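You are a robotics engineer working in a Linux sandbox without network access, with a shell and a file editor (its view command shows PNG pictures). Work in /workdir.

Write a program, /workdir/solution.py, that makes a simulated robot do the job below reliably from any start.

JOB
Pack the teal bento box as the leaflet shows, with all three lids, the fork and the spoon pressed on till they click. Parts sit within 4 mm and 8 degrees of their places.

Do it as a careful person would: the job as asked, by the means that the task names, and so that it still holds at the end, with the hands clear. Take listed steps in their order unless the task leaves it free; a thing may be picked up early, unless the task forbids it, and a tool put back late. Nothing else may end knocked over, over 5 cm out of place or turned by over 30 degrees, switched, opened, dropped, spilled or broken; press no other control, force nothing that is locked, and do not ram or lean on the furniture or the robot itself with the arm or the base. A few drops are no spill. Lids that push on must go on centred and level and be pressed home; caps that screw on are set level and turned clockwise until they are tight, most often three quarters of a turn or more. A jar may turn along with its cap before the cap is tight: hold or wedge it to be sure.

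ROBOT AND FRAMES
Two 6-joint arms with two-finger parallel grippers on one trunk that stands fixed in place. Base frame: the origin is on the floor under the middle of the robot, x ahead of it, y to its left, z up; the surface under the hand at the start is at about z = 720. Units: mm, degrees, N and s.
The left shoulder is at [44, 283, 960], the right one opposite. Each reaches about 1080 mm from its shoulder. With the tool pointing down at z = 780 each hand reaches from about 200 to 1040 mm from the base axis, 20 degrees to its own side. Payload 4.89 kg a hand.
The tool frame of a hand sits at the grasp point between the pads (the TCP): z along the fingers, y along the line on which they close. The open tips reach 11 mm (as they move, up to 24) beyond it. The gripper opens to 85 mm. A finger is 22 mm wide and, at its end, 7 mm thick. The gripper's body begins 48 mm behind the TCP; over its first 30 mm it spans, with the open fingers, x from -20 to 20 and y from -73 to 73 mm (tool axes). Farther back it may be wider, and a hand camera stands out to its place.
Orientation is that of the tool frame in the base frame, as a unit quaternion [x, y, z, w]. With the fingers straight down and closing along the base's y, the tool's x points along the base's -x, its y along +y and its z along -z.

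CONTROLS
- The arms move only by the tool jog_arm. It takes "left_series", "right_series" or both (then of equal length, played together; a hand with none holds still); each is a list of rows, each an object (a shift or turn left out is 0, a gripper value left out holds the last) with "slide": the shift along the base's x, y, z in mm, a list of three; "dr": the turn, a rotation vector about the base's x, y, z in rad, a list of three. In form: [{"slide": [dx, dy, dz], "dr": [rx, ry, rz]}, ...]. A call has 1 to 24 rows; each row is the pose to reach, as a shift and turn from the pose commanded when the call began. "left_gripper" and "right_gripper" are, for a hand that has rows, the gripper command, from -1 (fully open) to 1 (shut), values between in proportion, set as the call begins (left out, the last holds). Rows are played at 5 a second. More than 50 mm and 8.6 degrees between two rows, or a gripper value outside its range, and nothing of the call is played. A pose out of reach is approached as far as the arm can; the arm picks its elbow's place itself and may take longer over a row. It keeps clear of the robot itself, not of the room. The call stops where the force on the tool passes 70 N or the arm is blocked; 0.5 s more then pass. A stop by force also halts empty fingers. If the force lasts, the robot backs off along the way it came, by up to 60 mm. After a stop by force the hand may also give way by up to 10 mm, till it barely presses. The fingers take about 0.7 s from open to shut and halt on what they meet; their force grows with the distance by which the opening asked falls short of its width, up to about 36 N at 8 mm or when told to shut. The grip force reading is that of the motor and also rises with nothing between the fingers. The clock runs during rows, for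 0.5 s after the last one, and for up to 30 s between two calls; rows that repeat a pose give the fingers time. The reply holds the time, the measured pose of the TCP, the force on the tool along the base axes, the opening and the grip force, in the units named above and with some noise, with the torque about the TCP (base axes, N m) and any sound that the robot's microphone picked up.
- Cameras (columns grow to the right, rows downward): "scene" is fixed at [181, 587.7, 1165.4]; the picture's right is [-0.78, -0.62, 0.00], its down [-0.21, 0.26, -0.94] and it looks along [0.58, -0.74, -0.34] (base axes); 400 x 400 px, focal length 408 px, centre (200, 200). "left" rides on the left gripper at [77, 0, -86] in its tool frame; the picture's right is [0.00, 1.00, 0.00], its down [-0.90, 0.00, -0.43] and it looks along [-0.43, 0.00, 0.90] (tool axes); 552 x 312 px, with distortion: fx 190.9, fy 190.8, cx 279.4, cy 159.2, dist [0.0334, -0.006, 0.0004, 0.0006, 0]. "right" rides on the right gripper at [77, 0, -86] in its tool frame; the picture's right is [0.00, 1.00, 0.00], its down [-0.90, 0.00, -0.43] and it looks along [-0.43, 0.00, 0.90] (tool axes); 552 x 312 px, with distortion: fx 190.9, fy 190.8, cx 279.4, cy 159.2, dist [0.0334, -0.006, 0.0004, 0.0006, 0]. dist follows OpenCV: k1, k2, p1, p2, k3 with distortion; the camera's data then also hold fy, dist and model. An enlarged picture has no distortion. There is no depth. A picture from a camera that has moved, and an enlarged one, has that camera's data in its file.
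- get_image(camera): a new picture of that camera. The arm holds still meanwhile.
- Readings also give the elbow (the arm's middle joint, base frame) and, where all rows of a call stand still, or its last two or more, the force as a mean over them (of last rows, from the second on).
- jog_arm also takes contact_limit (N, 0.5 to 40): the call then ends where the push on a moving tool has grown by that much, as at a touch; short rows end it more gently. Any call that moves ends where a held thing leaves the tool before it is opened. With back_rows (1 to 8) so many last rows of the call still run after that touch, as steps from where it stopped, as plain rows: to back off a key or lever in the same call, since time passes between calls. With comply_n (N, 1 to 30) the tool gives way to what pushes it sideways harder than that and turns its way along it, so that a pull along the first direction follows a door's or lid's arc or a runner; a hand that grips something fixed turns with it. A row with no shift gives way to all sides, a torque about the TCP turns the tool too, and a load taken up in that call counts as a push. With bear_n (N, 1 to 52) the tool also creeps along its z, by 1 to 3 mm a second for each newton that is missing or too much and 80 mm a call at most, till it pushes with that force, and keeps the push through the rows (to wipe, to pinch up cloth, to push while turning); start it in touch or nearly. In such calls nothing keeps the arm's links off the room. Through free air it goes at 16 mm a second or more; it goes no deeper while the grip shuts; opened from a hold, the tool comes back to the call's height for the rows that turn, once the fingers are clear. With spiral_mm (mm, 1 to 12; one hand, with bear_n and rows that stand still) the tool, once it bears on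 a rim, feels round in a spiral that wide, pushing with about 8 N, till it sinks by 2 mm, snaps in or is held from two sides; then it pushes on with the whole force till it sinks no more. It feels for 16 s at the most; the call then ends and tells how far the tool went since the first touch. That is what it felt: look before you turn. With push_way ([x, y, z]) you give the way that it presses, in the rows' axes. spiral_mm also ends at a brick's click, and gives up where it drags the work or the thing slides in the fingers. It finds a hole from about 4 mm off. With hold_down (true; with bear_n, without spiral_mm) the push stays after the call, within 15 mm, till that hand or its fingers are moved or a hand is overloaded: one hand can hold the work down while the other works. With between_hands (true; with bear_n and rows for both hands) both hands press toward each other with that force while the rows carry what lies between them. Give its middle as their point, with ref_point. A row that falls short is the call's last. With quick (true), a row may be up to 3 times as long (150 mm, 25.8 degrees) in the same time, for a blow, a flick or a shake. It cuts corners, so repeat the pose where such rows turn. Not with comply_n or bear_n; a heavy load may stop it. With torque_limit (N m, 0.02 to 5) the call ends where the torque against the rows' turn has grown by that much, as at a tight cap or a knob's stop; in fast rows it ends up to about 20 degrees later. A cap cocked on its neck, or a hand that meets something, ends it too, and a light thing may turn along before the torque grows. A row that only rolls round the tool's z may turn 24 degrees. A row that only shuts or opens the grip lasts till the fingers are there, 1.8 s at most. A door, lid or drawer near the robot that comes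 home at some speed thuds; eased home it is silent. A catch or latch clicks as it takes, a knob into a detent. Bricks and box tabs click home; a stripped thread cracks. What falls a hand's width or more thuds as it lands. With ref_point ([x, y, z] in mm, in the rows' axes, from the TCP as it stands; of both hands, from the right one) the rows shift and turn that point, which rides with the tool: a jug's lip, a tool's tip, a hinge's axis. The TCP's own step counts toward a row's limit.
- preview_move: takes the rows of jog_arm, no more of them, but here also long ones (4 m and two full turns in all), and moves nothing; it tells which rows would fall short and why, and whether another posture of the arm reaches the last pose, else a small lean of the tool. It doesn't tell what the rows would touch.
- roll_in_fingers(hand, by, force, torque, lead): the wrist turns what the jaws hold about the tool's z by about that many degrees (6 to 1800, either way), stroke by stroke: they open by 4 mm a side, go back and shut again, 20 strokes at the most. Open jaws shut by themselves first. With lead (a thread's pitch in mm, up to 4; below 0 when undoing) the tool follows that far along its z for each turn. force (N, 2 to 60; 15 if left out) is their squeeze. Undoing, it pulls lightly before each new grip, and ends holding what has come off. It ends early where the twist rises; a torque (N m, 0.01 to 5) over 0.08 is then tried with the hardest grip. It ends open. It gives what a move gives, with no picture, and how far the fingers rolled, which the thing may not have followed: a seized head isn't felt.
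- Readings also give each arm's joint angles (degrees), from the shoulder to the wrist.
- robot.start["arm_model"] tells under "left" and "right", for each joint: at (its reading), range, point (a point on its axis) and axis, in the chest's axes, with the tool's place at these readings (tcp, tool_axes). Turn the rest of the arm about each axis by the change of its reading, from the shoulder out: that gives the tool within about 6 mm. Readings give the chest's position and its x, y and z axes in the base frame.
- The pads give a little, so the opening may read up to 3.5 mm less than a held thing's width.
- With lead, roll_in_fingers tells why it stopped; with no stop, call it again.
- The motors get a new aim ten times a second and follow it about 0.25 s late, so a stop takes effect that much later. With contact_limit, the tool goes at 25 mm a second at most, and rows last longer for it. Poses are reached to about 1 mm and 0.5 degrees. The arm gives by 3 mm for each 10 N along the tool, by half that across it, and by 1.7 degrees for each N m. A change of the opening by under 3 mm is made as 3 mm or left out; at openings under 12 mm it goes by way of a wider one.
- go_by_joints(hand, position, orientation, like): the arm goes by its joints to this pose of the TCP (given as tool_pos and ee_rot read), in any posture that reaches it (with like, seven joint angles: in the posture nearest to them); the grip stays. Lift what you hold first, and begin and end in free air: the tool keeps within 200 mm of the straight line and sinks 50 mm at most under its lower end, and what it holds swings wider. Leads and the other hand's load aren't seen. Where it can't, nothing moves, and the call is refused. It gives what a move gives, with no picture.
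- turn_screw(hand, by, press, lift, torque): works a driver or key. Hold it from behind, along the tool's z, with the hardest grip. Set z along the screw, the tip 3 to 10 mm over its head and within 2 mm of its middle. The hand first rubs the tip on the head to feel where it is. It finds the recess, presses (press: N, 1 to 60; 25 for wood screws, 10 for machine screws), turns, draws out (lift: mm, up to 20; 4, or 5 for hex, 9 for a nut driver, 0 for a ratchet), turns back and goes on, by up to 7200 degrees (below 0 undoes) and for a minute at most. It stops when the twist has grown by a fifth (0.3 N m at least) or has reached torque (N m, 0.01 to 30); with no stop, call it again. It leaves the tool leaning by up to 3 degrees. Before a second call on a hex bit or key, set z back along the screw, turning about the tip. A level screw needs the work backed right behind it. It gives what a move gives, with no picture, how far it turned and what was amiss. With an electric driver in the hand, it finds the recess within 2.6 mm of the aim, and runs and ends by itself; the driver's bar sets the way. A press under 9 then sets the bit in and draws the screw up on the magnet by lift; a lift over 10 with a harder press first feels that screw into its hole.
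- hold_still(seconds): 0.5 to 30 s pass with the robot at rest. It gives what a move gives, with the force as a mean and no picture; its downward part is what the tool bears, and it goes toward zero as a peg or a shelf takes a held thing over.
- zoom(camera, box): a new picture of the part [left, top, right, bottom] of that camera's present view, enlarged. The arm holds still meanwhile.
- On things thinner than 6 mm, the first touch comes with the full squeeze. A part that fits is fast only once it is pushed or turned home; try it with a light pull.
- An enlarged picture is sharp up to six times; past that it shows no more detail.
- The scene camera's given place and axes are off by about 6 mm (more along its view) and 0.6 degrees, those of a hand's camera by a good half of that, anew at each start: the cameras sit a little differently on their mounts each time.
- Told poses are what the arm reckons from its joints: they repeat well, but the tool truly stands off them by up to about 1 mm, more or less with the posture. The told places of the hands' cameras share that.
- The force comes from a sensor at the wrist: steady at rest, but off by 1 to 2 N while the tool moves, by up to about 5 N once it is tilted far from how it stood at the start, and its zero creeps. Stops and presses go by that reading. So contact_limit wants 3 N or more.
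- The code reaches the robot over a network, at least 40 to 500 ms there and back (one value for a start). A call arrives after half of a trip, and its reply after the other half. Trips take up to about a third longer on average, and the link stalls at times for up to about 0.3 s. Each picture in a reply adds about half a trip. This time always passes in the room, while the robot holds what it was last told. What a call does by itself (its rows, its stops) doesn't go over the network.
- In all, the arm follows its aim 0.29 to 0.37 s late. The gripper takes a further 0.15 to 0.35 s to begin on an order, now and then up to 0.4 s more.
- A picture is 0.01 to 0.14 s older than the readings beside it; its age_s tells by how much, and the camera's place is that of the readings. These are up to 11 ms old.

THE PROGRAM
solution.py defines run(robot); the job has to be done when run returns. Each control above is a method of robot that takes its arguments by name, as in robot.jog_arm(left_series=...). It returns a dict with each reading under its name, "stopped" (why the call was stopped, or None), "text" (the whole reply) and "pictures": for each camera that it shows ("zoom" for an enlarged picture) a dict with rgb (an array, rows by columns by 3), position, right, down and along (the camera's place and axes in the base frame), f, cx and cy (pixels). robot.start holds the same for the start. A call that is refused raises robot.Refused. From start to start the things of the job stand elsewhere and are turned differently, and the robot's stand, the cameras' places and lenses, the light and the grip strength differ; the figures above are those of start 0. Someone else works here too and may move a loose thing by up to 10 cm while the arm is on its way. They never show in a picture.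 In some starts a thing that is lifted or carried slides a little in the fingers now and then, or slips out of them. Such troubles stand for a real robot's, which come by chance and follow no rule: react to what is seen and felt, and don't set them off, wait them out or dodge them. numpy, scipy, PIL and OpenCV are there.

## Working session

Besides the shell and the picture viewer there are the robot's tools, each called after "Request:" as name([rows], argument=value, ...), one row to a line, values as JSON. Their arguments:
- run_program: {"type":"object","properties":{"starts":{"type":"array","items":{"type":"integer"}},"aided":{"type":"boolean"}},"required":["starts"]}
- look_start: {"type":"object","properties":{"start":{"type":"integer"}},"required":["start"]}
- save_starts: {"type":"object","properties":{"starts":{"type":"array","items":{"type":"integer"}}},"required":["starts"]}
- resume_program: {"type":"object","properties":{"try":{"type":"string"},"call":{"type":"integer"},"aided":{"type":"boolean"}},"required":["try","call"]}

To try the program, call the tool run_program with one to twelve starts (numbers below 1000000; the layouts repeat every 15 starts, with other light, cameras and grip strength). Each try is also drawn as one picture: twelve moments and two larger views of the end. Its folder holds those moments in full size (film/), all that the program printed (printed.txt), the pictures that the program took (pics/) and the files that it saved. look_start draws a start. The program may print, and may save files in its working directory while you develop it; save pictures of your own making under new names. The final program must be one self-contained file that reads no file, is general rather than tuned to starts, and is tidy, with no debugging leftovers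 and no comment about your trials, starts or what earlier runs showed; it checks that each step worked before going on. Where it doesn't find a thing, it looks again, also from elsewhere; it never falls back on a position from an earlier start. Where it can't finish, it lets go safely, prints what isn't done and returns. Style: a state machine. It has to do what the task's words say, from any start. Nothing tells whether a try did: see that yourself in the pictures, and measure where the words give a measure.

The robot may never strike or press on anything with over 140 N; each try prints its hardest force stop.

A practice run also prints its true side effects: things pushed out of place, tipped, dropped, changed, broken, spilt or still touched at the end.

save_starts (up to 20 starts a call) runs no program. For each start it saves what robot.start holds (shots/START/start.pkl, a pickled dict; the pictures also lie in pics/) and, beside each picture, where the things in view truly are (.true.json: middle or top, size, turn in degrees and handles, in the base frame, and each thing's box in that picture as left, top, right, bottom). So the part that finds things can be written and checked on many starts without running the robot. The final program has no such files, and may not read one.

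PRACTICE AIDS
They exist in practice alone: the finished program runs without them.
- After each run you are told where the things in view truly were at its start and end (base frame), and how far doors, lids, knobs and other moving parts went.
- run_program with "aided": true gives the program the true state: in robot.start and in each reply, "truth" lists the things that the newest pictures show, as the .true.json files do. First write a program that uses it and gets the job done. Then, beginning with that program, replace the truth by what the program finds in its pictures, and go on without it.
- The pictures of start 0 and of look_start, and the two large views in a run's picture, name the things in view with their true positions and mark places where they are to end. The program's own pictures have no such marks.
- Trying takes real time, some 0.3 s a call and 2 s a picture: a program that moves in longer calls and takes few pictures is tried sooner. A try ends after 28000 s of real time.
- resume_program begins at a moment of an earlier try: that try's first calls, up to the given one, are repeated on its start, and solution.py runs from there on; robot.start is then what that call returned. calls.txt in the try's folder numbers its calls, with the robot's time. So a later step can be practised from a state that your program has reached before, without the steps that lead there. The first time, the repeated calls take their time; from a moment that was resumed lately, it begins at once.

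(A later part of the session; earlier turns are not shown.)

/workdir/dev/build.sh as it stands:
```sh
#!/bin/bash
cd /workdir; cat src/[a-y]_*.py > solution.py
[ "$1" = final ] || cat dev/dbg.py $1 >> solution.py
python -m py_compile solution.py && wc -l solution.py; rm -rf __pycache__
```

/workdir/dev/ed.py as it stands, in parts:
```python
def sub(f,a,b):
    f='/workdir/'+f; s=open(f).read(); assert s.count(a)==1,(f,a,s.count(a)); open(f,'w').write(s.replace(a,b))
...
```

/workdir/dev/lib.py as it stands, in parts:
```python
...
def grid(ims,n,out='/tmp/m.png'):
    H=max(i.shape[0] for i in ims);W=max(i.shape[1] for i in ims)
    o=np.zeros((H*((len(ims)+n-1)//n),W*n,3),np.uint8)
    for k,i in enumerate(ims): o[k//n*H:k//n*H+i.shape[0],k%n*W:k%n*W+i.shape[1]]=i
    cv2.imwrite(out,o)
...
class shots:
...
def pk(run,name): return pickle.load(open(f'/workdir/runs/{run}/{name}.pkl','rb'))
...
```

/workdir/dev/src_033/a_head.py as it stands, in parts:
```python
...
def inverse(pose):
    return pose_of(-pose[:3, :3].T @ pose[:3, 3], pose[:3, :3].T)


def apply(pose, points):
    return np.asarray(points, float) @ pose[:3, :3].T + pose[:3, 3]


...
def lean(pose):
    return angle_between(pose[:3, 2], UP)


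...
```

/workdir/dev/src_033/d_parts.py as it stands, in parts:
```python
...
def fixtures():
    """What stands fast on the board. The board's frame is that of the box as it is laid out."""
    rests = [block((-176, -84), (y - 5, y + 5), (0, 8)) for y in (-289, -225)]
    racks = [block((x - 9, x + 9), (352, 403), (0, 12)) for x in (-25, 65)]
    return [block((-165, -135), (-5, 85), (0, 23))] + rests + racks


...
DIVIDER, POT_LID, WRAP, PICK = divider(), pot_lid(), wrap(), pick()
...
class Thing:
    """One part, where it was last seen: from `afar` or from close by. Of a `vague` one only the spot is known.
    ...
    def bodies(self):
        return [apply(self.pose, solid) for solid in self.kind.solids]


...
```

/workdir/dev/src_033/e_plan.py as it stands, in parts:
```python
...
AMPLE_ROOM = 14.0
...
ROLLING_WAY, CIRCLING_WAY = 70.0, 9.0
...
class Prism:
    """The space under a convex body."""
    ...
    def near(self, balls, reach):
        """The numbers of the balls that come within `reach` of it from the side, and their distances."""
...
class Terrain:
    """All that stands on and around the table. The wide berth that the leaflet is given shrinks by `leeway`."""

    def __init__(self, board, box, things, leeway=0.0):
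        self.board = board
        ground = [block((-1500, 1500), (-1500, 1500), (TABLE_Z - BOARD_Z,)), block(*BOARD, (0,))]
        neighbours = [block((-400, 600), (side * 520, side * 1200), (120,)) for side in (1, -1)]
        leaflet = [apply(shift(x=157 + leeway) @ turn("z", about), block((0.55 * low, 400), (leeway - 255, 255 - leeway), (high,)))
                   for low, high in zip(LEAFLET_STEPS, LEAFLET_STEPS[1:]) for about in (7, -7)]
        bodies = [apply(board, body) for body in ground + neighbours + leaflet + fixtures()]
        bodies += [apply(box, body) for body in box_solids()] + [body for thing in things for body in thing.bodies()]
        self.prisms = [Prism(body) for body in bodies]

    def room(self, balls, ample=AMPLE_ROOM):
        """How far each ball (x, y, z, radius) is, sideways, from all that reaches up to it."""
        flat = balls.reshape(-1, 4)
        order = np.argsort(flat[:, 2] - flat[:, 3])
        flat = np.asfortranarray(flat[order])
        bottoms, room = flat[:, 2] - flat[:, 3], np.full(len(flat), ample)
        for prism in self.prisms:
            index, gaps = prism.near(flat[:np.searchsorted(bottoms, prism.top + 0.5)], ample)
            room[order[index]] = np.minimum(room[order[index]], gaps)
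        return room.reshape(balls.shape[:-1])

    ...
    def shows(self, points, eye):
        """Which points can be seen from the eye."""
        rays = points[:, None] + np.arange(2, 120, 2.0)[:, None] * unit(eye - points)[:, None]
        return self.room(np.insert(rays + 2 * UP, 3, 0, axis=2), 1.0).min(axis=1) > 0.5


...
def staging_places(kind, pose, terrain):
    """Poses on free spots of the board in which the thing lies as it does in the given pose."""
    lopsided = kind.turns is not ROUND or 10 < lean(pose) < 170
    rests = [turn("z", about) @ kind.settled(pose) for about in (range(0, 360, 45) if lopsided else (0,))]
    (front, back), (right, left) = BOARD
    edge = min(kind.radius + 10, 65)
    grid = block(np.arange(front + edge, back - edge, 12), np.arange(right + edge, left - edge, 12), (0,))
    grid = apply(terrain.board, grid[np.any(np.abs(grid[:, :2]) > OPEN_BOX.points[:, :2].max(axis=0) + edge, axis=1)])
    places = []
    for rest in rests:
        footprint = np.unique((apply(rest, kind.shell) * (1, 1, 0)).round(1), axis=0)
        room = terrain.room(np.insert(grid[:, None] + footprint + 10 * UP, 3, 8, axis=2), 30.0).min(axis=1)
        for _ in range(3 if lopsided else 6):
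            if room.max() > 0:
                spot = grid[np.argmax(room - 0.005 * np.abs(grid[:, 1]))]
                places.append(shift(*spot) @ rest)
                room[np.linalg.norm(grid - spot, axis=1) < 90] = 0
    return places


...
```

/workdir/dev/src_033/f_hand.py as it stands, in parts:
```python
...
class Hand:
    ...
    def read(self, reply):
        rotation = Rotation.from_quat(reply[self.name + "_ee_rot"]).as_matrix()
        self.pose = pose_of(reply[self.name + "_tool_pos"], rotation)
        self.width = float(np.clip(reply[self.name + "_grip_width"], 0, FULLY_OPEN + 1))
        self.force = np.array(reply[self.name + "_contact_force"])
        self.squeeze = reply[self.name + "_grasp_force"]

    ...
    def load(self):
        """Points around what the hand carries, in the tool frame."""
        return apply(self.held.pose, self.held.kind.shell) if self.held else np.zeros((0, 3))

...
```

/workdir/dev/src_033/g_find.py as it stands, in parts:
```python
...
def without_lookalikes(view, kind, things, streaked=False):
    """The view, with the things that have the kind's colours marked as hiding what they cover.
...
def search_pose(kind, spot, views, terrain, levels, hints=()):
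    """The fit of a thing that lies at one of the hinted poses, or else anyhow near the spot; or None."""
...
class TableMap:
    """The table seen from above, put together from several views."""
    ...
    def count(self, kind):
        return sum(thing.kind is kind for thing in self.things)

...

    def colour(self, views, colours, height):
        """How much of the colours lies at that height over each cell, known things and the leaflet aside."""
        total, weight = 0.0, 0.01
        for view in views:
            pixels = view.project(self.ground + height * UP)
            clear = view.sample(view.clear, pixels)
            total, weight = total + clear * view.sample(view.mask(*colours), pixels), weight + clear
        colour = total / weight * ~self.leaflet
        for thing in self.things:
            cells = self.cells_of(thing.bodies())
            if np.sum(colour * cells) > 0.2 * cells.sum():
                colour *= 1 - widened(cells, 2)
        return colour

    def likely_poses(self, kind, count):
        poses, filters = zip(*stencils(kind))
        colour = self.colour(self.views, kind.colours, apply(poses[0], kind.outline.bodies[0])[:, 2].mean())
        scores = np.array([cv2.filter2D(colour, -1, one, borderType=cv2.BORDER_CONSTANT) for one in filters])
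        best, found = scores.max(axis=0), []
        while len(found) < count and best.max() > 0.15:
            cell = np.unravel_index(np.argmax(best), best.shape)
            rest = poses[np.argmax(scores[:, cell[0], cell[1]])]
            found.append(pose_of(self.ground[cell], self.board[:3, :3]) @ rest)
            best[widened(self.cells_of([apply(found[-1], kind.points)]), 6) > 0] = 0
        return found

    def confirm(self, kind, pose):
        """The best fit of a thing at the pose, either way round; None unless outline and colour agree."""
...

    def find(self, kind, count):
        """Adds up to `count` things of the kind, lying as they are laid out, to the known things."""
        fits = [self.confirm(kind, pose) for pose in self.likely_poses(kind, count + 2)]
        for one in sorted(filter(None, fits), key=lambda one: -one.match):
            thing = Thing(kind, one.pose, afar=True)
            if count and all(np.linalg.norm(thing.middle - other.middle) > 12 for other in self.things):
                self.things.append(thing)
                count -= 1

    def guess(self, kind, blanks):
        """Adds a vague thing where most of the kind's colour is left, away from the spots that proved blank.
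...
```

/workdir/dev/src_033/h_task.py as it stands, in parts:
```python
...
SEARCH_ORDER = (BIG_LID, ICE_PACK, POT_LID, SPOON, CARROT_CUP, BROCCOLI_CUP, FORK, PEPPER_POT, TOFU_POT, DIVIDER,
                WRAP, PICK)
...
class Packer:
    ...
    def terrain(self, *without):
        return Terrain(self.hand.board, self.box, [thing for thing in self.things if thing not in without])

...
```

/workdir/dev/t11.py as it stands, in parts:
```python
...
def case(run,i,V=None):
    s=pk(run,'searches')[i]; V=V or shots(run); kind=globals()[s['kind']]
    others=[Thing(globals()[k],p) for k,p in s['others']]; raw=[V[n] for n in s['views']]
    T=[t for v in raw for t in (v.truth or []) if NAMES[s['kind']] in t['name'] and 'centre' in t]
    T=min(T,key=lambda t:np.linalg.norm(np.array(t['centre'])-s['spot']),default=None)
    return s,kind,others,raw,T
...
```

```bash
cd /workdir; cat > /tmp/t.py <<'E'
import re,glob,pickle,numpy as np
n=0;tot=0
for f in sorted(glob.glob('/workdir/runs/0[23]*_start*/log.txt')):
    run=f.split('/')[-2]
    if int(run[:3])<23: continue
    L=open(f).read().split('\n'); tot+=1
    try: B=pickle.load(open(f.replace('log.txt','states.pkl'),'rb'))[1]['board'][:2,3]
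    except Exception: continue
    for i,l in enumerate(L):
        m=re.match(r'\s*(\d+) ===== (.*) try (\d+) .*\[(.*)\]',l)
        if not m or m[3]!='1': continue
        a=np.array(m[4].split(),float)
        blk=[]
        for k in L[i+1:i+60]:
            if '=====' in k: break
            blk.append(k)
        txt='\n'.join(blk)
        if 'INJECT' in txt or 'left the tool' in txt or ' carry' in txt: continue
        e=re.search(r'examined ([a-z ]+?) (judge|survey) \[(.*?)\]',txt)
        if e:
            b=np.array(e[3].split(),float)
            if np.linalg.norm((a-b)[:2])>15: n+=1; print(run,m[2][:16].ljust(16),(a[:2]-B).round(),'->',(b[:2]-B).round(),round(b[2]),'d %.0f'%np.linalg.norm((a-b)[:2]),e[2])
print(n,tot)
E
python /tmp/t.py
```

```text
023_start22 big lid          [  32. -280.] -> [  11. -316.] 747 d 42 judge
023_start30 back wrap        [-145.  316.] -> [-118.  258.] 742 d 64 judge
024_start152 carrot cup       [ -0. 196.] -> [-24. 176.] 747 d 31 judge
024_start37 carrot cup       [  2. 162.] -> [ 35. 210.] 747 d 58 judge
024_start39 pepper pot's lid [-154.  300.] -> [-106.  362.] 734 d 78 judge
024_start44 pepper pot       [ 79. 196.] -> [ 59. 245.] 743 d 53 judge
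024_start59 tofu pot's lid   [-146.  322.] -> [-107.  373.] 734 d 64 judge
026_start200 pepper pot       [ 81. 197.] -> [ 42. 230.] 743 d 51 judge
026_start207 broccoli cup     [ 40. 297.] -> [ 10. 376.] 747 d 85 judge
027_start210 pepper pot's lid [ -2. 280.] -> [ 59. 209.] 734 d 94 judge
028_start207 back wrap's pick [-16. 221.] -> [-49. 147.] 735 d 81 judge
028_start221 carrot cup       [-160.  324.] -> [-141.  282.] 747 d 46 judge
029_start227 back wrap        [-91. 161.] -> [-88. 233.] 742 d 72 judge
029_start229 pepper pot       [ 97. 253.] -> [ 67. 220.] 743 d 45 judge
029_start231 pepper pot       [-81. 176.] -> [-84. 226.] 743 d 50 judge
030_start202 pepper pot       [ 79. 195.] -> [ 35. 265.] 743 d 83 judge
030_start236 tofu pot         [108. 237.] -> [ 38. 218.] 743 d 72 judge
031_start244 tofu pot's lid   [-113.  396.] -> [-100.  332.] 734 d 64 judge
031_start246 ice pack         [-150.  -90.] -> [-145. -151.] 738 d 61 judge
031_start252 pepper pot       [ 80. 193.] -> [ 15. 181.] 743 d 66 judge
031_start254 left divider     [-88. 356.] -> [-77. 367.] 730 d 16 judge
032_start239 tofu pot         [143. 273.] -> [209. 279.] 734 d 66 judge
032_start255 front wrap       [-167.  235.] -> [-99. 259.] 742 d 72 judge
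032_start260 front wrap       [-171.  348.] -> [-81. 375.] 741 d 94 judge
033_start239 tofu pot         [144. 274.] -> [154. 124.] 779 d 150 survey
033_start300 pepper pot       [ 97. 241.] -> [ 50. 226.] 743 d 50 judge
26 129
```

```bash
cd /workdir; for s in 300 303 313 314 308; do echo "--- $s"; grep -E "=====|!!|INJECT|PUSH|SLIDE|examined" runs/033_start$s/log.txt | cut -c1-140 | uniq -f1 | awk '/INJECT/{c=0} {if(c++<7)print}' | tail -n +3; done; echo; grep -E "=====|!!|INJECT|PUSH|SLIDE|examined" runs/033_start261/log.txt | cut -c1-140 | grep -A7 "INJECT pick"; cat dev/t12.py
```

```text
--- 300
  90 ===== pepper pot try 1 R cost 7.5   w 47 room 14.0 tilt 15 16 [894.9  59.9 741. ]
 119   examined pepper pot judge [847.7  44.3 743.2] lean 0 TRUE pepper spread pot [848.0, 45.0, 743.0] 0 -173.0
 121 ===== pepper pot try 3 R cost 5.6   w 47 room 14.0 tilt 8 8 [847.3  43.  743.2]
 124   INJECT behind pepper pot 152.856663380063 -191.27740447320917 3.8450369472978587
 125   !! Blocked('stopped in row 12 (right hand): the held thing left the tool; the commanded pose is now the measured one')
 157   examined pepper pot judge [ 943.1 -126.7  741.1] lean 155 TRUE pepper spread pot [942.0, -126.0, 741.0] 159 9.0
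 165   PUSH pepper pot R cost 6.9 way [ -0.1 -53.    0. ] from [ 943.1 -126.7  741.1] tilt 29
 178   examined pepper pot survey [ 943.1 -158.4  741.1] lean 155 TRUE pepper spread pot [943.0, -143.0, 739.0] 166 -4.0
 207   examined pepper pot judge [ 943.8 -144.2  738.2] lean 167 TRUE pepper spread pot [943.0, -143.0, 739.0] 166 -4.0
 215   PUSH pepper pot R cost 12.4 way [-16.4 -60.8   0. ] from [ 943.8 -144.2  738.2] tilt 25
 389   INJECT behind pot lid 158.60438235378567 57.76391863538788 3.370667947444141
 427   examined pot lid survey [ 931.6 -127.6  750. ] lean 0 TRUE purple pot lid [956.0, -123.0, 725.0] 0 -102.0
 456   examined pot lid survey [ 955.7 -127.7  746.4] lean 6 TRUE purple pot lid [956.0, -123.0, 725.0] 0 -102.0
 485   examined pot lid survey [ 939.6 -111.6  735. ] lean 0 TRUE purple pot lid [956.0, -123.0, 725.0] 0 -102.0
 514   examined pot lid survey [ 939.6 -145.6  750. ] lean 0 TRUE purple pot lid [956.0, -123.0, 725.0] 0 -102.0
 541   examined pot lid survey [ 905.6 -117.6  759. ] lean 0 TRUE purple pot lid [956.0, -123.0, 725.0] 0 -102.0
 570   examined pot lid survey [ 955.8 -127.6  745.6] lean 5 TRUE purple pot lid [956.0, -123.0, 725.0] 0 -102.0
--- 303
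  86 ===== pepper pot try 1 L cost 7.7   w 47 room 14.0 tilt 16 16 [877.  115.9 742.4]
  93   INJECT behind pepper pot 154.05777158448387 255.05716620457838 3.2634505075023594
  98   !! Blocked('the pepper pot met something on its way down')
 172 ===== pepper pot try 2 R cost 4.9   w 47 room 14.0 tilt 0 0 [641.  185.7 743.1]
 188 ===== tofu pot try 1 L cost 11.0   w 47 room 9.5 tilt 21 24 [935.5 203.9 738.2]
 209 ===== pepper pot's lid try 1 R cost 7.9   w 53.6 room 14.0 tilt 3 0 [615.4  93.2 733.1]
 235 ===== tofu pot's lid try 1 R cost 7.1   w 53.6 room 13.6 tilt 12 8 [585.5 -44.7 731.1]
 242   INJECT behind pot lid 158.05613901935823 -26.295055831028094 6.933601441830049
 282   examined pot lid survey [ 949.8 -105.6  724.7] lean 0 TRUE purple pot lid [950.0, -106.0, 725.0] 0 32.0
 311   examined pot lid survey [ 949.4 -105.6  726.8] lean 5 TRUE purple pot lid [950.0, -106.0, 725.0] 0 32.0
 340   examined pot lid survey [ 950.  -105.7  728. ] lean 8 TRUE purple pot lid [950.0, -106.0, 725.0] 0 32.0
 369   examined pot lid survey [ 949.8 -105.7  727.1] lean 5 TRUE purple pot lid [950.0, -106.0, 725.0] 0 32.0
 396   examined pot lid survey [ 950.  -105.5  724.4] lean 4 TRUE purple pot lid [950.0, -106.0, 725.0] 0 32.0
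 425   examined pot lid survey [ 949.6 -105.6  725.7] lean 4 TRUE purple pot lid [950.0, -106.0, 725.0] 0 32.0
--- 313
  87 ===== pepper pot try 1 R cost 8.6   w 47 room 13.1 tilt 24 24 [908.9  61.7 742.9]
  94   INJECT behind pepper pot 156.4143369286338 -0.6706076440820254 2.4503537201023096
 131   examined pepper pot judge [ 952.6 -129.2  734.2] lean 0 TRUE pepper spread pot [953.0, -130.0, 734.0] 0 -79.0
 131 ===== pepper pot try 4 R cost 48.7   w 5 room 12.1 tilt 8 8 [ 952.6 -129.2  734.2]
 146 ===== tofu pot try 1 L cost 10.1   w 47 room 14.0 tilt 8 16 [932.3 179.2 739.4]
 150 ===== tofu pot try 2 L cost 10.0 staged  w 47 room 14.0 tilt 13 32 [931.5 179.6 740.1]
 167 ===== tofu pot try 3 R cost 4.8   w 47 room 14.0 tilt 0 0 [650.5 100.2 743.2]
 181 ===== pepper pot's lid try 1 R cost 7.4   w 53.6 room 14.0 tilt 1 0 [644.8 175.3 732.4]
 214   INJECT behind pot lid 158.2779836461338 -123.77123631874971 4.977255106427349
 255   examined pot lid survey [ 954.2 -242.   752.1] lean 8 TRUE purple pot lid [955.0, -253.0, 725.0] 0 96.0
 284   examined pot lid survey [ 935.1 -250.7  735.1] lean 0 TRUE purple pot lid [955.0, -253.0, 725.0] 0 96.0
 313   examined pot lid survey [ 951.2 -268.7  777.1] lean 0 TRUE purple pot lid [955.0, -253.0, 725.0] 0 96.0
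 340   examined pot lid survey [ 915.2 -278.8  759.1] lean 0 TRUE purple pot lid [955.0, -253.0, 725.0] 0 96.0
 369   examined pot lid survey [ 953.9 -242.1  752.3] lean 8 TRUE purple pot lid [955.0, -253.0, 725.0] 0 96.0
 398   examined pot lid survey [ 925.2 -280.8  750.1] lean 0 TRUE purple pot lid [955.0, -253.0, 725.0] 0 96.0
--- 314
  86 ===== pepper pot try 1 L cost 5.5   w 47 room 14.0 tilt 10 8 [878.  215.8 741.9]
  93   INJECT behind pepper pot 152.65502752222298 252.09036262870535 5.187567323588499
  98   !! Blocked('the pepper pot met something on its way down')
 169 ===== pepper pot try 2 L cost 5.3   w 47 room 14.0 tilt 8 8 [714.8 394.1 742.8]
 184 ===== tofu pot try 1 L cost 12.0   w 47 room 7.0 tilt 29 32 [940.8 294.4 736.7]
 215   examined tofu pot judge [943.8 285.1 733.8] lean 0 TRUE tofu spread pot [944.0, 284.0, 734.0] 0 -25.0
 215 ===== tofu pot try 4 L cost 6.0   w 47 room 11.2 tilt 8 8 [943.8 285.1 733.8]
 232 ===== pepper pot's lid try 1 R cost 8.2   w 53.6 room 14.0 tilt 6 0 [614.9 207.9 733.3]
 266   INJECT behind pot lid 157.48955823778752 279.7537234167212 2.8125582125854813
 308   examined pot lid judge [955.6 301.  723.6] lean 0 TRUE purple pot lid [956.0, 300.0, 725.0] 0 -116.0
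 308 ===== tofu pot's lid try 4 L cost 18.6 staged  w 53.6 room 2.1 tilt 32 32 [955.6 301.  723.6]
 325 ===== tofu pot's lid try 5 R cost 8.5   w 53.6 room 14.0 tilt 0 0 [629.7 166.6 734. ]
 348 ===== carrot cup try 1 L cost 5.8   w 47.5 room 14.0 tilt 2 0 [797.6 216.5 746.7]
 366 ===== broccoli cup try 1 L cost 5.7   w 47.5 room 14.0 tilt 3 0 [798.5 311.7 746.6]
 384 ===== back wrap try 1 L cost 3.9   w 42 room 14.0 tilt 3 0 [717.6 311.9 740.7]
 409   INJECT behind wrap 153.84016113719613 205.92209159651583 4.282781594909194
 429   examined wrap survey [951.6 226.4 732.4] lean 0 TRUE pinwheel wrap [950.0, 226.0, 733.0] 0 -45.0
 456   examined wrap survey [944.  224.4 776.7] lean 0 TRUE pinwheel wrap [950.0, 226.0, 733.0] 0 -45.0
 510   examined wrap survey [935.3 224.8 760.5] lean 1 TRUE pinwheel wrap [950.0, 226.0, 733.0] 0 -45.0
 565   examined wrap survey [ 949.3 -181.3  789.3] lean 0 TRUE green bento lid [829.0, -260.0, 746.0] 0 -90.0
 620   examined wrap survey [ 945.3 -139.3  779.3] lean 0 TRUE purple pot lid [834.0, -55.0, 760.0] 0 -35.0
 649   examined wrap survey [ 577.3 -459.3  750.3] lean 0 TRUE black sign [618.0, -565.0, 762.0] 1 -90.0
--- 308
  87 ===== pepper pot try 1 R cost 4.8   w 47 room 14.0 tilt 5 0 [578.2  11.4 736.1]
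  94   INJECT behind pepper pot 156.84518426713726 -193.0953610243053 6.87574698164695
 106 ===== pepper pot try 2 R cost 2.8 staged  w 12 room 14.0 tilt 0 0 [ 829.5 -310.3  746.2]
 150   examined pepper pot survey [ 935.7 -218.6  761.7] lean 4 TRUE pepper spread pot [954.0, -224.0, 734.0] 0 90.0
 179   examined pepper pot survey [ 949.7 -186.   804.1] lean 0 TRUE pepper spread pot [954.0, -224.0, 734.0] 0 90.0
 206   examined pepper pot survey [ 927.7 -222.   750.1] lean 0 TRUE pepper spread pot [954.0, -224.0, 734.0] 0 90.0
 234   examined pepper pot survey [ 957.7 -224.   797.1] lean 0 TRUE pepper spread pot [954.0, -224.0, 734.0] 0 90.0
 261   examined pepper pot survey [ 919.7 -248.   759.1] lean 0 TRUE pepper spread pot [954.0, -224.0, 734.0] 0 90.0

 628   INJECT pick f 0.02 [718.3   2.5 774.6] box [-177.6  182.9   45.5]
 629   !! Blocked('injected: the held thing left the tool')
 660   examined pick survey [ 814.5 -154.   759.1] lean 0 TRUE red food pick [933.0, -104.0, 755.0] 0 107.0
 705   examined pick survey [ 814.5 -152.   759.1] lean 0 TRUE red food pick [933.0, -104.0, 755.0] 0 107.0
 750   examined pick survey [ 816.5 -154.   759.1] lean 0 TRUE red food pick [933.0, -104.0, 755.0] 0 107.0
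 794   examined pick survey [ 812.5 -152.   759.1] lean 0 TRUE red food pick [933.0, -104.0, 755.0] 0 107.0
 840   examined pick survey [ 816.5 -152.   759.1] lean 0 TRUE red food pick [933.0, -104.0, 755.0] 0 107.0
 885   examined pick survey [ 812.5 -152.   759.1] lean 0 TRUE red food pick [933.0, -104.0, 755.0] 0 107.0
import sys,time; sys.path.insert(0,'/workdir/dev')
from t11 import *
# replay the later surveys: which things are lost, and are the guesses near the truth?
for pat in sys.argv[1:]:
  for d in sorted(glob.glob('/workdir/runs/'+pat)):
    run=d.split('/')[-1]; V=shots(run); done=[]
    for st in [s for s in pk(run,'states') if s['name']=='survey'][1:]:
        if st['shot']+8>len(V): continue
        views=V[st['shot']:st['shot']+8]; things=[Thing(globals()[k],p,v,q) for k,p,v,q in st['things']]
        key=(len(things),sum(t.packed for t in things))
        if done.count(key)>=2: continue
        done.append(key)
        known=[t for t in things if not t.vague and (t.packed or still_there(t,views,Terrain(st['board'],st['box'],[o for o in things if o is not t])))]
        lost=[t.kind.name for t in things if not t.vague and t not in known]
        table=TableMap(views,st['board'],st['box'],known); needed=[s.kind for s in leaflet_steps()]
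        for kind in SEARCH_ORDER:
            if table.count(kind)<needed.count(kind): table.find(kind,needed.count(kind)-table.count(kind))
        miss=[]
        for kind in SEARCH_ORDER:
            if table.count(kind)<needed.count(kind) and not table.guess(kind,[]): miss.append(kind.name)
        out=[]
        for t in table.things[len(known):]:
            nm=NAMES[[k for k in NAMES if globals()[k] is t.kind][0]]
            e=min([np.linalg.norm((np.array(x['centre'])-t.middle)[:2]) for v in views for x in v.truth or [] if nm in x['name'] and 'centre' in x],default=999)
            if e>(22 if t.vague else 6): out.append('%s%s off %.0f'%(t.kind.name,'?'*t.vague,e))
        if out or miss or len(lost)>1: print(run[-3:],st['call'],'lost',lost,out,miss)
```

```bash
cd /workdir; python - <<'E'
import sys; sys.path.insert(0,'/workdir/dev')
from ed import *
sub('src/e_plan.py','''    """All that stands on and around the table. The wide berth that the leaflet is given shrinks by `leeway`."""
''','''    """All that stands on and around the table.

    The `known` prisms are really there. The rest give the leaflet a wide berth, which shrinks by `leeway`.
    """
''')
sub('src/e_plan.py','''ground + neighbours + leaflet + fixtures()]''','''ground + neighbours + fixtures()]''')
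sub('src/e_plan.py','''        self.prisms = [Prism(body) for body in bodies]

    def room(self, balls, ample=AMPLE_ROOM):
''','''        self.known = [Prism(body) for body in bodies]
        self.prisms = self.known + [Prism(apply(board, body)) for body in leaflet]

    def room(self, balls, ample=AMPLE_ROOM, prisms=None):
''')
sub('src/e_plan.py','''        for prism in self.prisms:
            index, gaps = prism.near(flat[:np''','''        for prism in prisms or self.prisms:
            index, gaps = prism.near(flat[:np''')
sub('src/e_plan.py','''        for prism in self.prisms:
            index, gaps = prism.near(flat, 0.0)''','''        for prism in self.known:
            index, gaps = prism.near(flat, 0.0)''')
sub('src/e_plan.py','''3, 0, axis=2), 1.0).min(axis=1) > 0.5''','''3, 0, axis=2), 1.0, self.known).min(axis=1) > 0.5''')
sub('src/e_plan.py','''    places = []
    for rest in rests:
''','''    places, remoteness = [], 0.005 * np.abs(grid[:, 1]) + 0.03 * np.maximum(terrain.board[0, 3] + front + ROLLING_WAY - grid[:, 0], 0)
    for rest in rests:
''')
sub('src/e_plan.py','''np.argmax(room - 0.005 * np.abs(grid[:, 1]))''','''np.argmax(room - remoteness)''')
E
dev/build.sh; cat dev/t11.py | head -50
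```

```text
2552 solution.py
import sys,time; sys.path.insert(0,'/workdir/dev')
from lib import *
NAMES=dict(DIVIDER='divider',PEPPER_POT='pepper',TOFU_POT='tofu',POT_LID='pot lid',CARROT_CUP='carrot',BROCCOLI_CUP='broccoli',WRAP='wrap',PICK='pick',BIG_LID='bento lid',ICE_PACK='ice',FORK='fork',SPOON='spoon')
def case(run,i,V=None):
    s=pk(run,'searches')[i]; V=V or shots(run); kind=globals()[s['kind']]
    others=[Thing(globals()[k],p) for k,p in s['others']]; raw=[V[n] for n in s['views']]
    T=[t for v in raw for t in (v.truth or []) if NAMES[s['kind']] in t['name'] and 'centre' in t]
    T=min(T,key=lambda t:np.linalg.norm(np.array(t['centre'])-s['spot']),default=None)
    return s,kind,others,raw,T
def cases(pat):
    for d in sorted(glob.glob('/workdir/runs/'+pat)):
        run=d.split('/')[-1]; V=shots(run); seen=[]
        for i in range(len(pk(run,'searches'))):
            s,kind,others,raw,T=case(run,i,V)
            if T is None or any(k==s['kind'] and np.linalg.norm(np.array(T['centre'])-c)<3 for k,c in seen): continue
            seen.append((s['kind'],np.array(T['centre']))); yield run,i,s,kind,others,raw,T
if __name__=='__main__':
    n=0
    for pat in sys.argv[1:]:
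      for run,i,s,kind,others,raw,T in cases(pat):
        views=[without_lookalikes(v,kind,others,True) for v in raw]; t=time.time(); n+=1
        r=search_pose(kind,s['spot'],views,Terrain(s['board'],s['box'],others),s['levels'],s['hints'])
        if r is None: print(run,i,s['kind'],'NONE',T['centre'],T['tilt']); continue
        e=np.linalg.norm(apply(r.pose,kind.middle)-T['centre']); dl=abs(lean(r.pose)-T['tilt'])
        if kind.reversible: dl=min(dl,abs(180-lean(r.pose)-T['tilt']))
        if e>3.5 or dl>8 or r.match<0.45: print(run,i,s['kind'],'err %.1f lean %.0f true %.0f m %.2f'%(e,lean(r.pose),T['tilt'],r.match),T['centre'])
    print(n,'cases')
```

```bash
cd /workdir; cat > dev/t17.py <<'E'
# replays surveys and searches of parts behind the board
import sys,time; sys.path.insert(0,'/workdir/dev')
from t11 import *
for run,K in [a.split(':') for a in sys.argv[1:]]:
    run='033_start'+run; kind=globals()[K]; V=shots(run); out=[]
    SS=pk(run,'searches'); last=len(SS)-1
    for i in [i for i in range(len(SS)) if SS[i]['kind']==K][-9:][::2]:
        s,_,others,raw,T=case(run,i,V)
        if T is None or np.linalg.norm((s['spot']-T['centre'])[:2])>45: continue
        r=search_pose(kind,s['spot'],[without_lookalikes(v,kind,others,True) for v in raw],Terrain(s['board'],s['box'],others),s['levels'],s['hints'])
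        out.append('None' if r is None else 'e%.1f l%.0f m%.2f'%(np.linalg.norm(apply(r.pose,kind.middle)-T['centre']),lean(r.pose),r.match)); C=np.array(T['centre'])
        if len(out)>2: break
    if run.endswith('239'): C=np.array([1022,238,734])
    print(run,K,'search',out); out=[]
    for st in [s for s in pk(run,'states') if s['name']=='survey' and s['shot']+8<=len(V)][-4:]:
        views=V[st['shot']:st['shot']+8]; known=[Thing(globals()[k],p,v,q) for k,p,v,q in st['things'] if not v]
        o=''
        for mask in (1,0):
            table=TableMap(views,st['board'],st['box'],known); table.leaflet&=bool(mask); n=len(known)
            table.find(kind,1)
            if len(table.things)==n and mask: table.guess(kind,[])
            o+=' '+('%.0f%s'%(np.linalg.norm((table.things[-1].middle-C)[:2]),'?'*table.things[-1].vague) if len(table.things)>n else '-')
        out.append(o)
    print('   survey',out,flush=True)
E
timeout 570 python dev/t17.py 239:TOFU_POT 300:POT_LID 301:PEPPER_POT 302:PEPPER_POT 303:POT_LID 308:PEPPER_POT 313:POT_LID 314:WRAP
```

```text
033_start239 TOFU_POT search []
   survey [' 319? 1', ' 420? 2', ' 305? 1', ' 611? 1']
033_start300 POT_LID search ['e1.6 l0 m0.91']
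   survey [' 1 1', ' 1 1', ' 1 1', ' 1 1']
033_start301 PEPPER_POT search ['e0.8 l0 m0.99', 'e0.7 l0 m0.99']
   survey [' 0 0', ' 1 1', ' 0 1', ' 1 1']
033_start302 PEPPER_POT search ['e0.5 l0 m0.99', 'e0.7 l0 m0.99', 'e0.8 l0 m0.98']
   survey [' 1 1', ' 1 1', ' 1 1', ' 2 3']
033_start303 POT_LID search ['e0.8 l0 m0.84', 'e1.0 l0 m0.85', 'e0.9 l0 m0.88']
   survey [' 1 1', ' 1 1', ' 1 1', ' 1 1']
033_start308 PEPPER_POT search ['e0.6 l0 m0.98', 'e0.5 l0 m0.99', 'e0.6 l0 m0.99']
   survey [' 1 1', ' 1 1', ' 1 1', ' 0 1']
033_start313 POT_LID search ['e0.4 l0 m0.87', 'e0.6 l0 m0.87', 'e0.6 l0 m0.87']
   survey [' 1 1', ' 1 1', ' 2 2', ' 1 1']
033_start314 WRAP search ['e1.5 l0 m0.91']
   survey [' 1 1', ' 1 1', ' 1 1', ' 1 1']
```

```bash
cd /workdir; cat > /tmp/t.py <<'E'
import sys,time; sys.path.insert(0,'/workdir/dev')
from t11 import *
n=0
for d in sorted(glob.glob('/workdir/runs/031_*')):
    run=d.split('/')[-1]; V=shots(run); S=pk(run,'states')
    for i in [i for i,s in enumerate(S[:-1]) if s['name']=='survey'][:2]:
        st,nx=S[i],S[i+1]; views=V[st['shot']:st['shot']+8]; known=[Thing(globals()[k],p,v,q) for k,p,v,q in nx['things']]
        table=TableMap(views,nx['board'],nx['box'],known); table.leaflet[:]=False; t0=time.time(); n+=1
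        for kind in SEARCH_ORDER: table.find(kind,1)
        print(run,'%.0fs'%(time.time()-t0),[(t.kind.name,apply(inverse(nx['board']),t.middle).round()) for t in table.things[len(known):]],flush=True)
E
timeout 570 python /tmp/t.py
```

```text
031_start243 3s []
031_start244 3s []
031_start244 3s []
031_start245 3s []
031_start245 3s []
031_start246 2s [('divider', array([208., -80.,   8.]))]
031_start246 3s []
031_start247 2s [('divider', array([200., -46.,   8.]))]
031_start248 2s []
031_start249 3s []
031_start249 3s []
031_start250 3s []
031_start251 3s []
031_start251 3s [('divider', array([ 221., -173.,    7.]))]
031_start252 2s [('divider', array([214., -58.,   8.]))]
031_start252 3s [('divider', array([ -51., -280.,   20.]))]
031_start253 2s [('divider', array([ 245., -116.,    9.]))]
031_start254 3s [('divider', array([ 173., -116.,    9.]))]
031_start254 3s []
```

```bash
cd /workdir; python - <<'E'
import sys; sys.path.insert(0,'/workdir/dev')
from ed import *
f='src/g_find.py'
sub(f,'''    def colour(self, views, colours, height):
        """How much of the colours lies at that height over each cell, known things and the leaflet aside."""
''','''    def colour(self, views, colours, height, anywhere=False):
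        """How much of the colours lies at that height over each cell, known things and as a rule the leaflet aside."""
''')
sub(f,"colour = total / weight * ~self.leaflet","colour = total / weight * (anywhere | ~self.leaflet)")
sub(f,"def likely_poses(self, kind, count):","def likely_poses(self, kind, count, anywhere):")
sub(f,"apply(poses[0], kind.outline.bodies[0])[:, 2].mean())","apply(poses[0], kind.outline.bodies[0])[:, 2].mean(), anywhere)")
sub(f,'''    def find(self, kind, count):
        """Adds up to `count` things of the kind, lying as they are laid out, to the known things."""
        fits = [self.confirm(kind, pose) for pose in self.likely_poses(kind, count + 2)]
        for one in sorted(filter(None, fits), key=lambda one: -one.match):
            thing = Thing(kind, one.pose, afar=True)
            if count and all(np.linalg.norm(thing.middle - other.middle) > 12 for other in self.things):
                self.things.append(thing)
                count -= 1
''','''    def find(self, kind, count, anywhere=False, blanks=()):
        """Adds up to `count` things of the kind, lying as they are laid out, to the known things; tells whether it did.

        If they may be `anywhere`, it also looks by the leaflet. Spots that proved blank are passed over.
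        """
        known = len(self.things)
        fits = [self.confirm(kind, pose) for pose in self.likely_poses(kind, count + 2, anywhere)]
        for one in sorted(filter(None, fits), key=lambda one: -one.match):
            thing, spots = Thing(kind, one.pose, afar=True), [other.middle for other in self.things] + list(blanks)
            if len(self.things) < known + count and all(np.linalg.norm(thing.middle - spot) > 12 for spot in spots):
                self.things.append(thing)
        return len(self.things) > known
''')
sub('src/h_task.py','''        for kind in SEARCH_ORDER:
            if table.count(kind) < needed.count(kind) and not table.guess(kind, self.blanks[kind]):
                self.blanks[kind].clear()
''','''        for kind, blanks in self.blanks.items():
            if table.count(kind) < needed.count(kind):
                if not (table.find(kind, 1, kind is not DIVIDER, blanks) or table.guess(kind, blanks)):
                    blanks.clear()
''')
E
dev/build.sh; grep -n "tilt'\]\|\"tilt\"\]" dev/dbg.py | cut -c1-200; timeout 500 python dev/t13.py 033_start301:0 033_start303:0 033_start308:1 033_start313:1 033_start314:2 2>&1 | tail
```

```text
2557 solution.py
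033_start301:0 pepper pot e0.8 lean 0/0 m0.98 19s stuck->15 | stuck->30 | pepper c12 w47 r4.2 t24/24 | OK
033_start303:0 pot lid e0.7 lean 0/0 m0.88 25s stuck->15 | push [-0. 53.] -> [0. 0.] 0deg cinf t12 | pot li c11 w54 r11.5 t16/16 | OK
033_start308:1 pepper pot e0.9 lean 0/0 m0.99 39s stuck->15 | stuck->30 | pepper c50 w5 r3.8 t8/8 | OK
033_start313:1 pot lid e0.5 lean 0/0 m0.87 52s stuck->15 | stuck->30 | push [-0. 74.] -> [-0. 63.] 0deg c24 t27 | push [-0. 74.] -> [-0. 63.] 0deg c4 t12 | pot li c12 w54 r6.6 t8/8 | OK
033_start314:2 wrap e1.4 lean 0/0 m0.88 40s stuck->15 | stuck->30 | wrap c13 w42 r1.8 t0/0 | OK
```

```bash
cd /workdir; grep -n "tilt" dev/dbg.py | cut -c1-260
```

```text
88:            m=self.move; _p('=====',self.step.name,'try',self.step.tries,'LR'[m.side<0],'cost %.1f'%m.cost,'staged'*m.staged,('PASS w%.0f%s'%(m.onward.width,'s'*m.onward.staged) if m.onward else ''),'w',m.width,'room %.1f'%m.room,'tilt %.0f %.0f'%(lean(self
93:        if name=='make_room' and nxt==self.push: m=self.move; _p('  PUSH',self.thing.kind.name,'LR'[m.side<0],'cost %.1f'%m.cost,'way',(m.place-self.thing.pose)[:3,3],'from',self.thing.middle,'tilt %.0f'%lean(self.thing.pose@m.grasp@DOWN))
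99:            _p('  examined',th.kind.name,nxt.__name__,th.middle,'lean %.0f'%lean(th.pose),'TRUE',*([T[0][k] for k in('name','centre','tilt','yaw')] if T else ''))
```

```bash
cd /workdir; sed -i "99s/T\[0\]\[k\]/T[0].get(k)/" dev/dbg.py; dev/build.sh dev/x_leaf.py; rm -rf dev/src_033; cp -r src dev/src_034
```

```text
2601 solution.py
```

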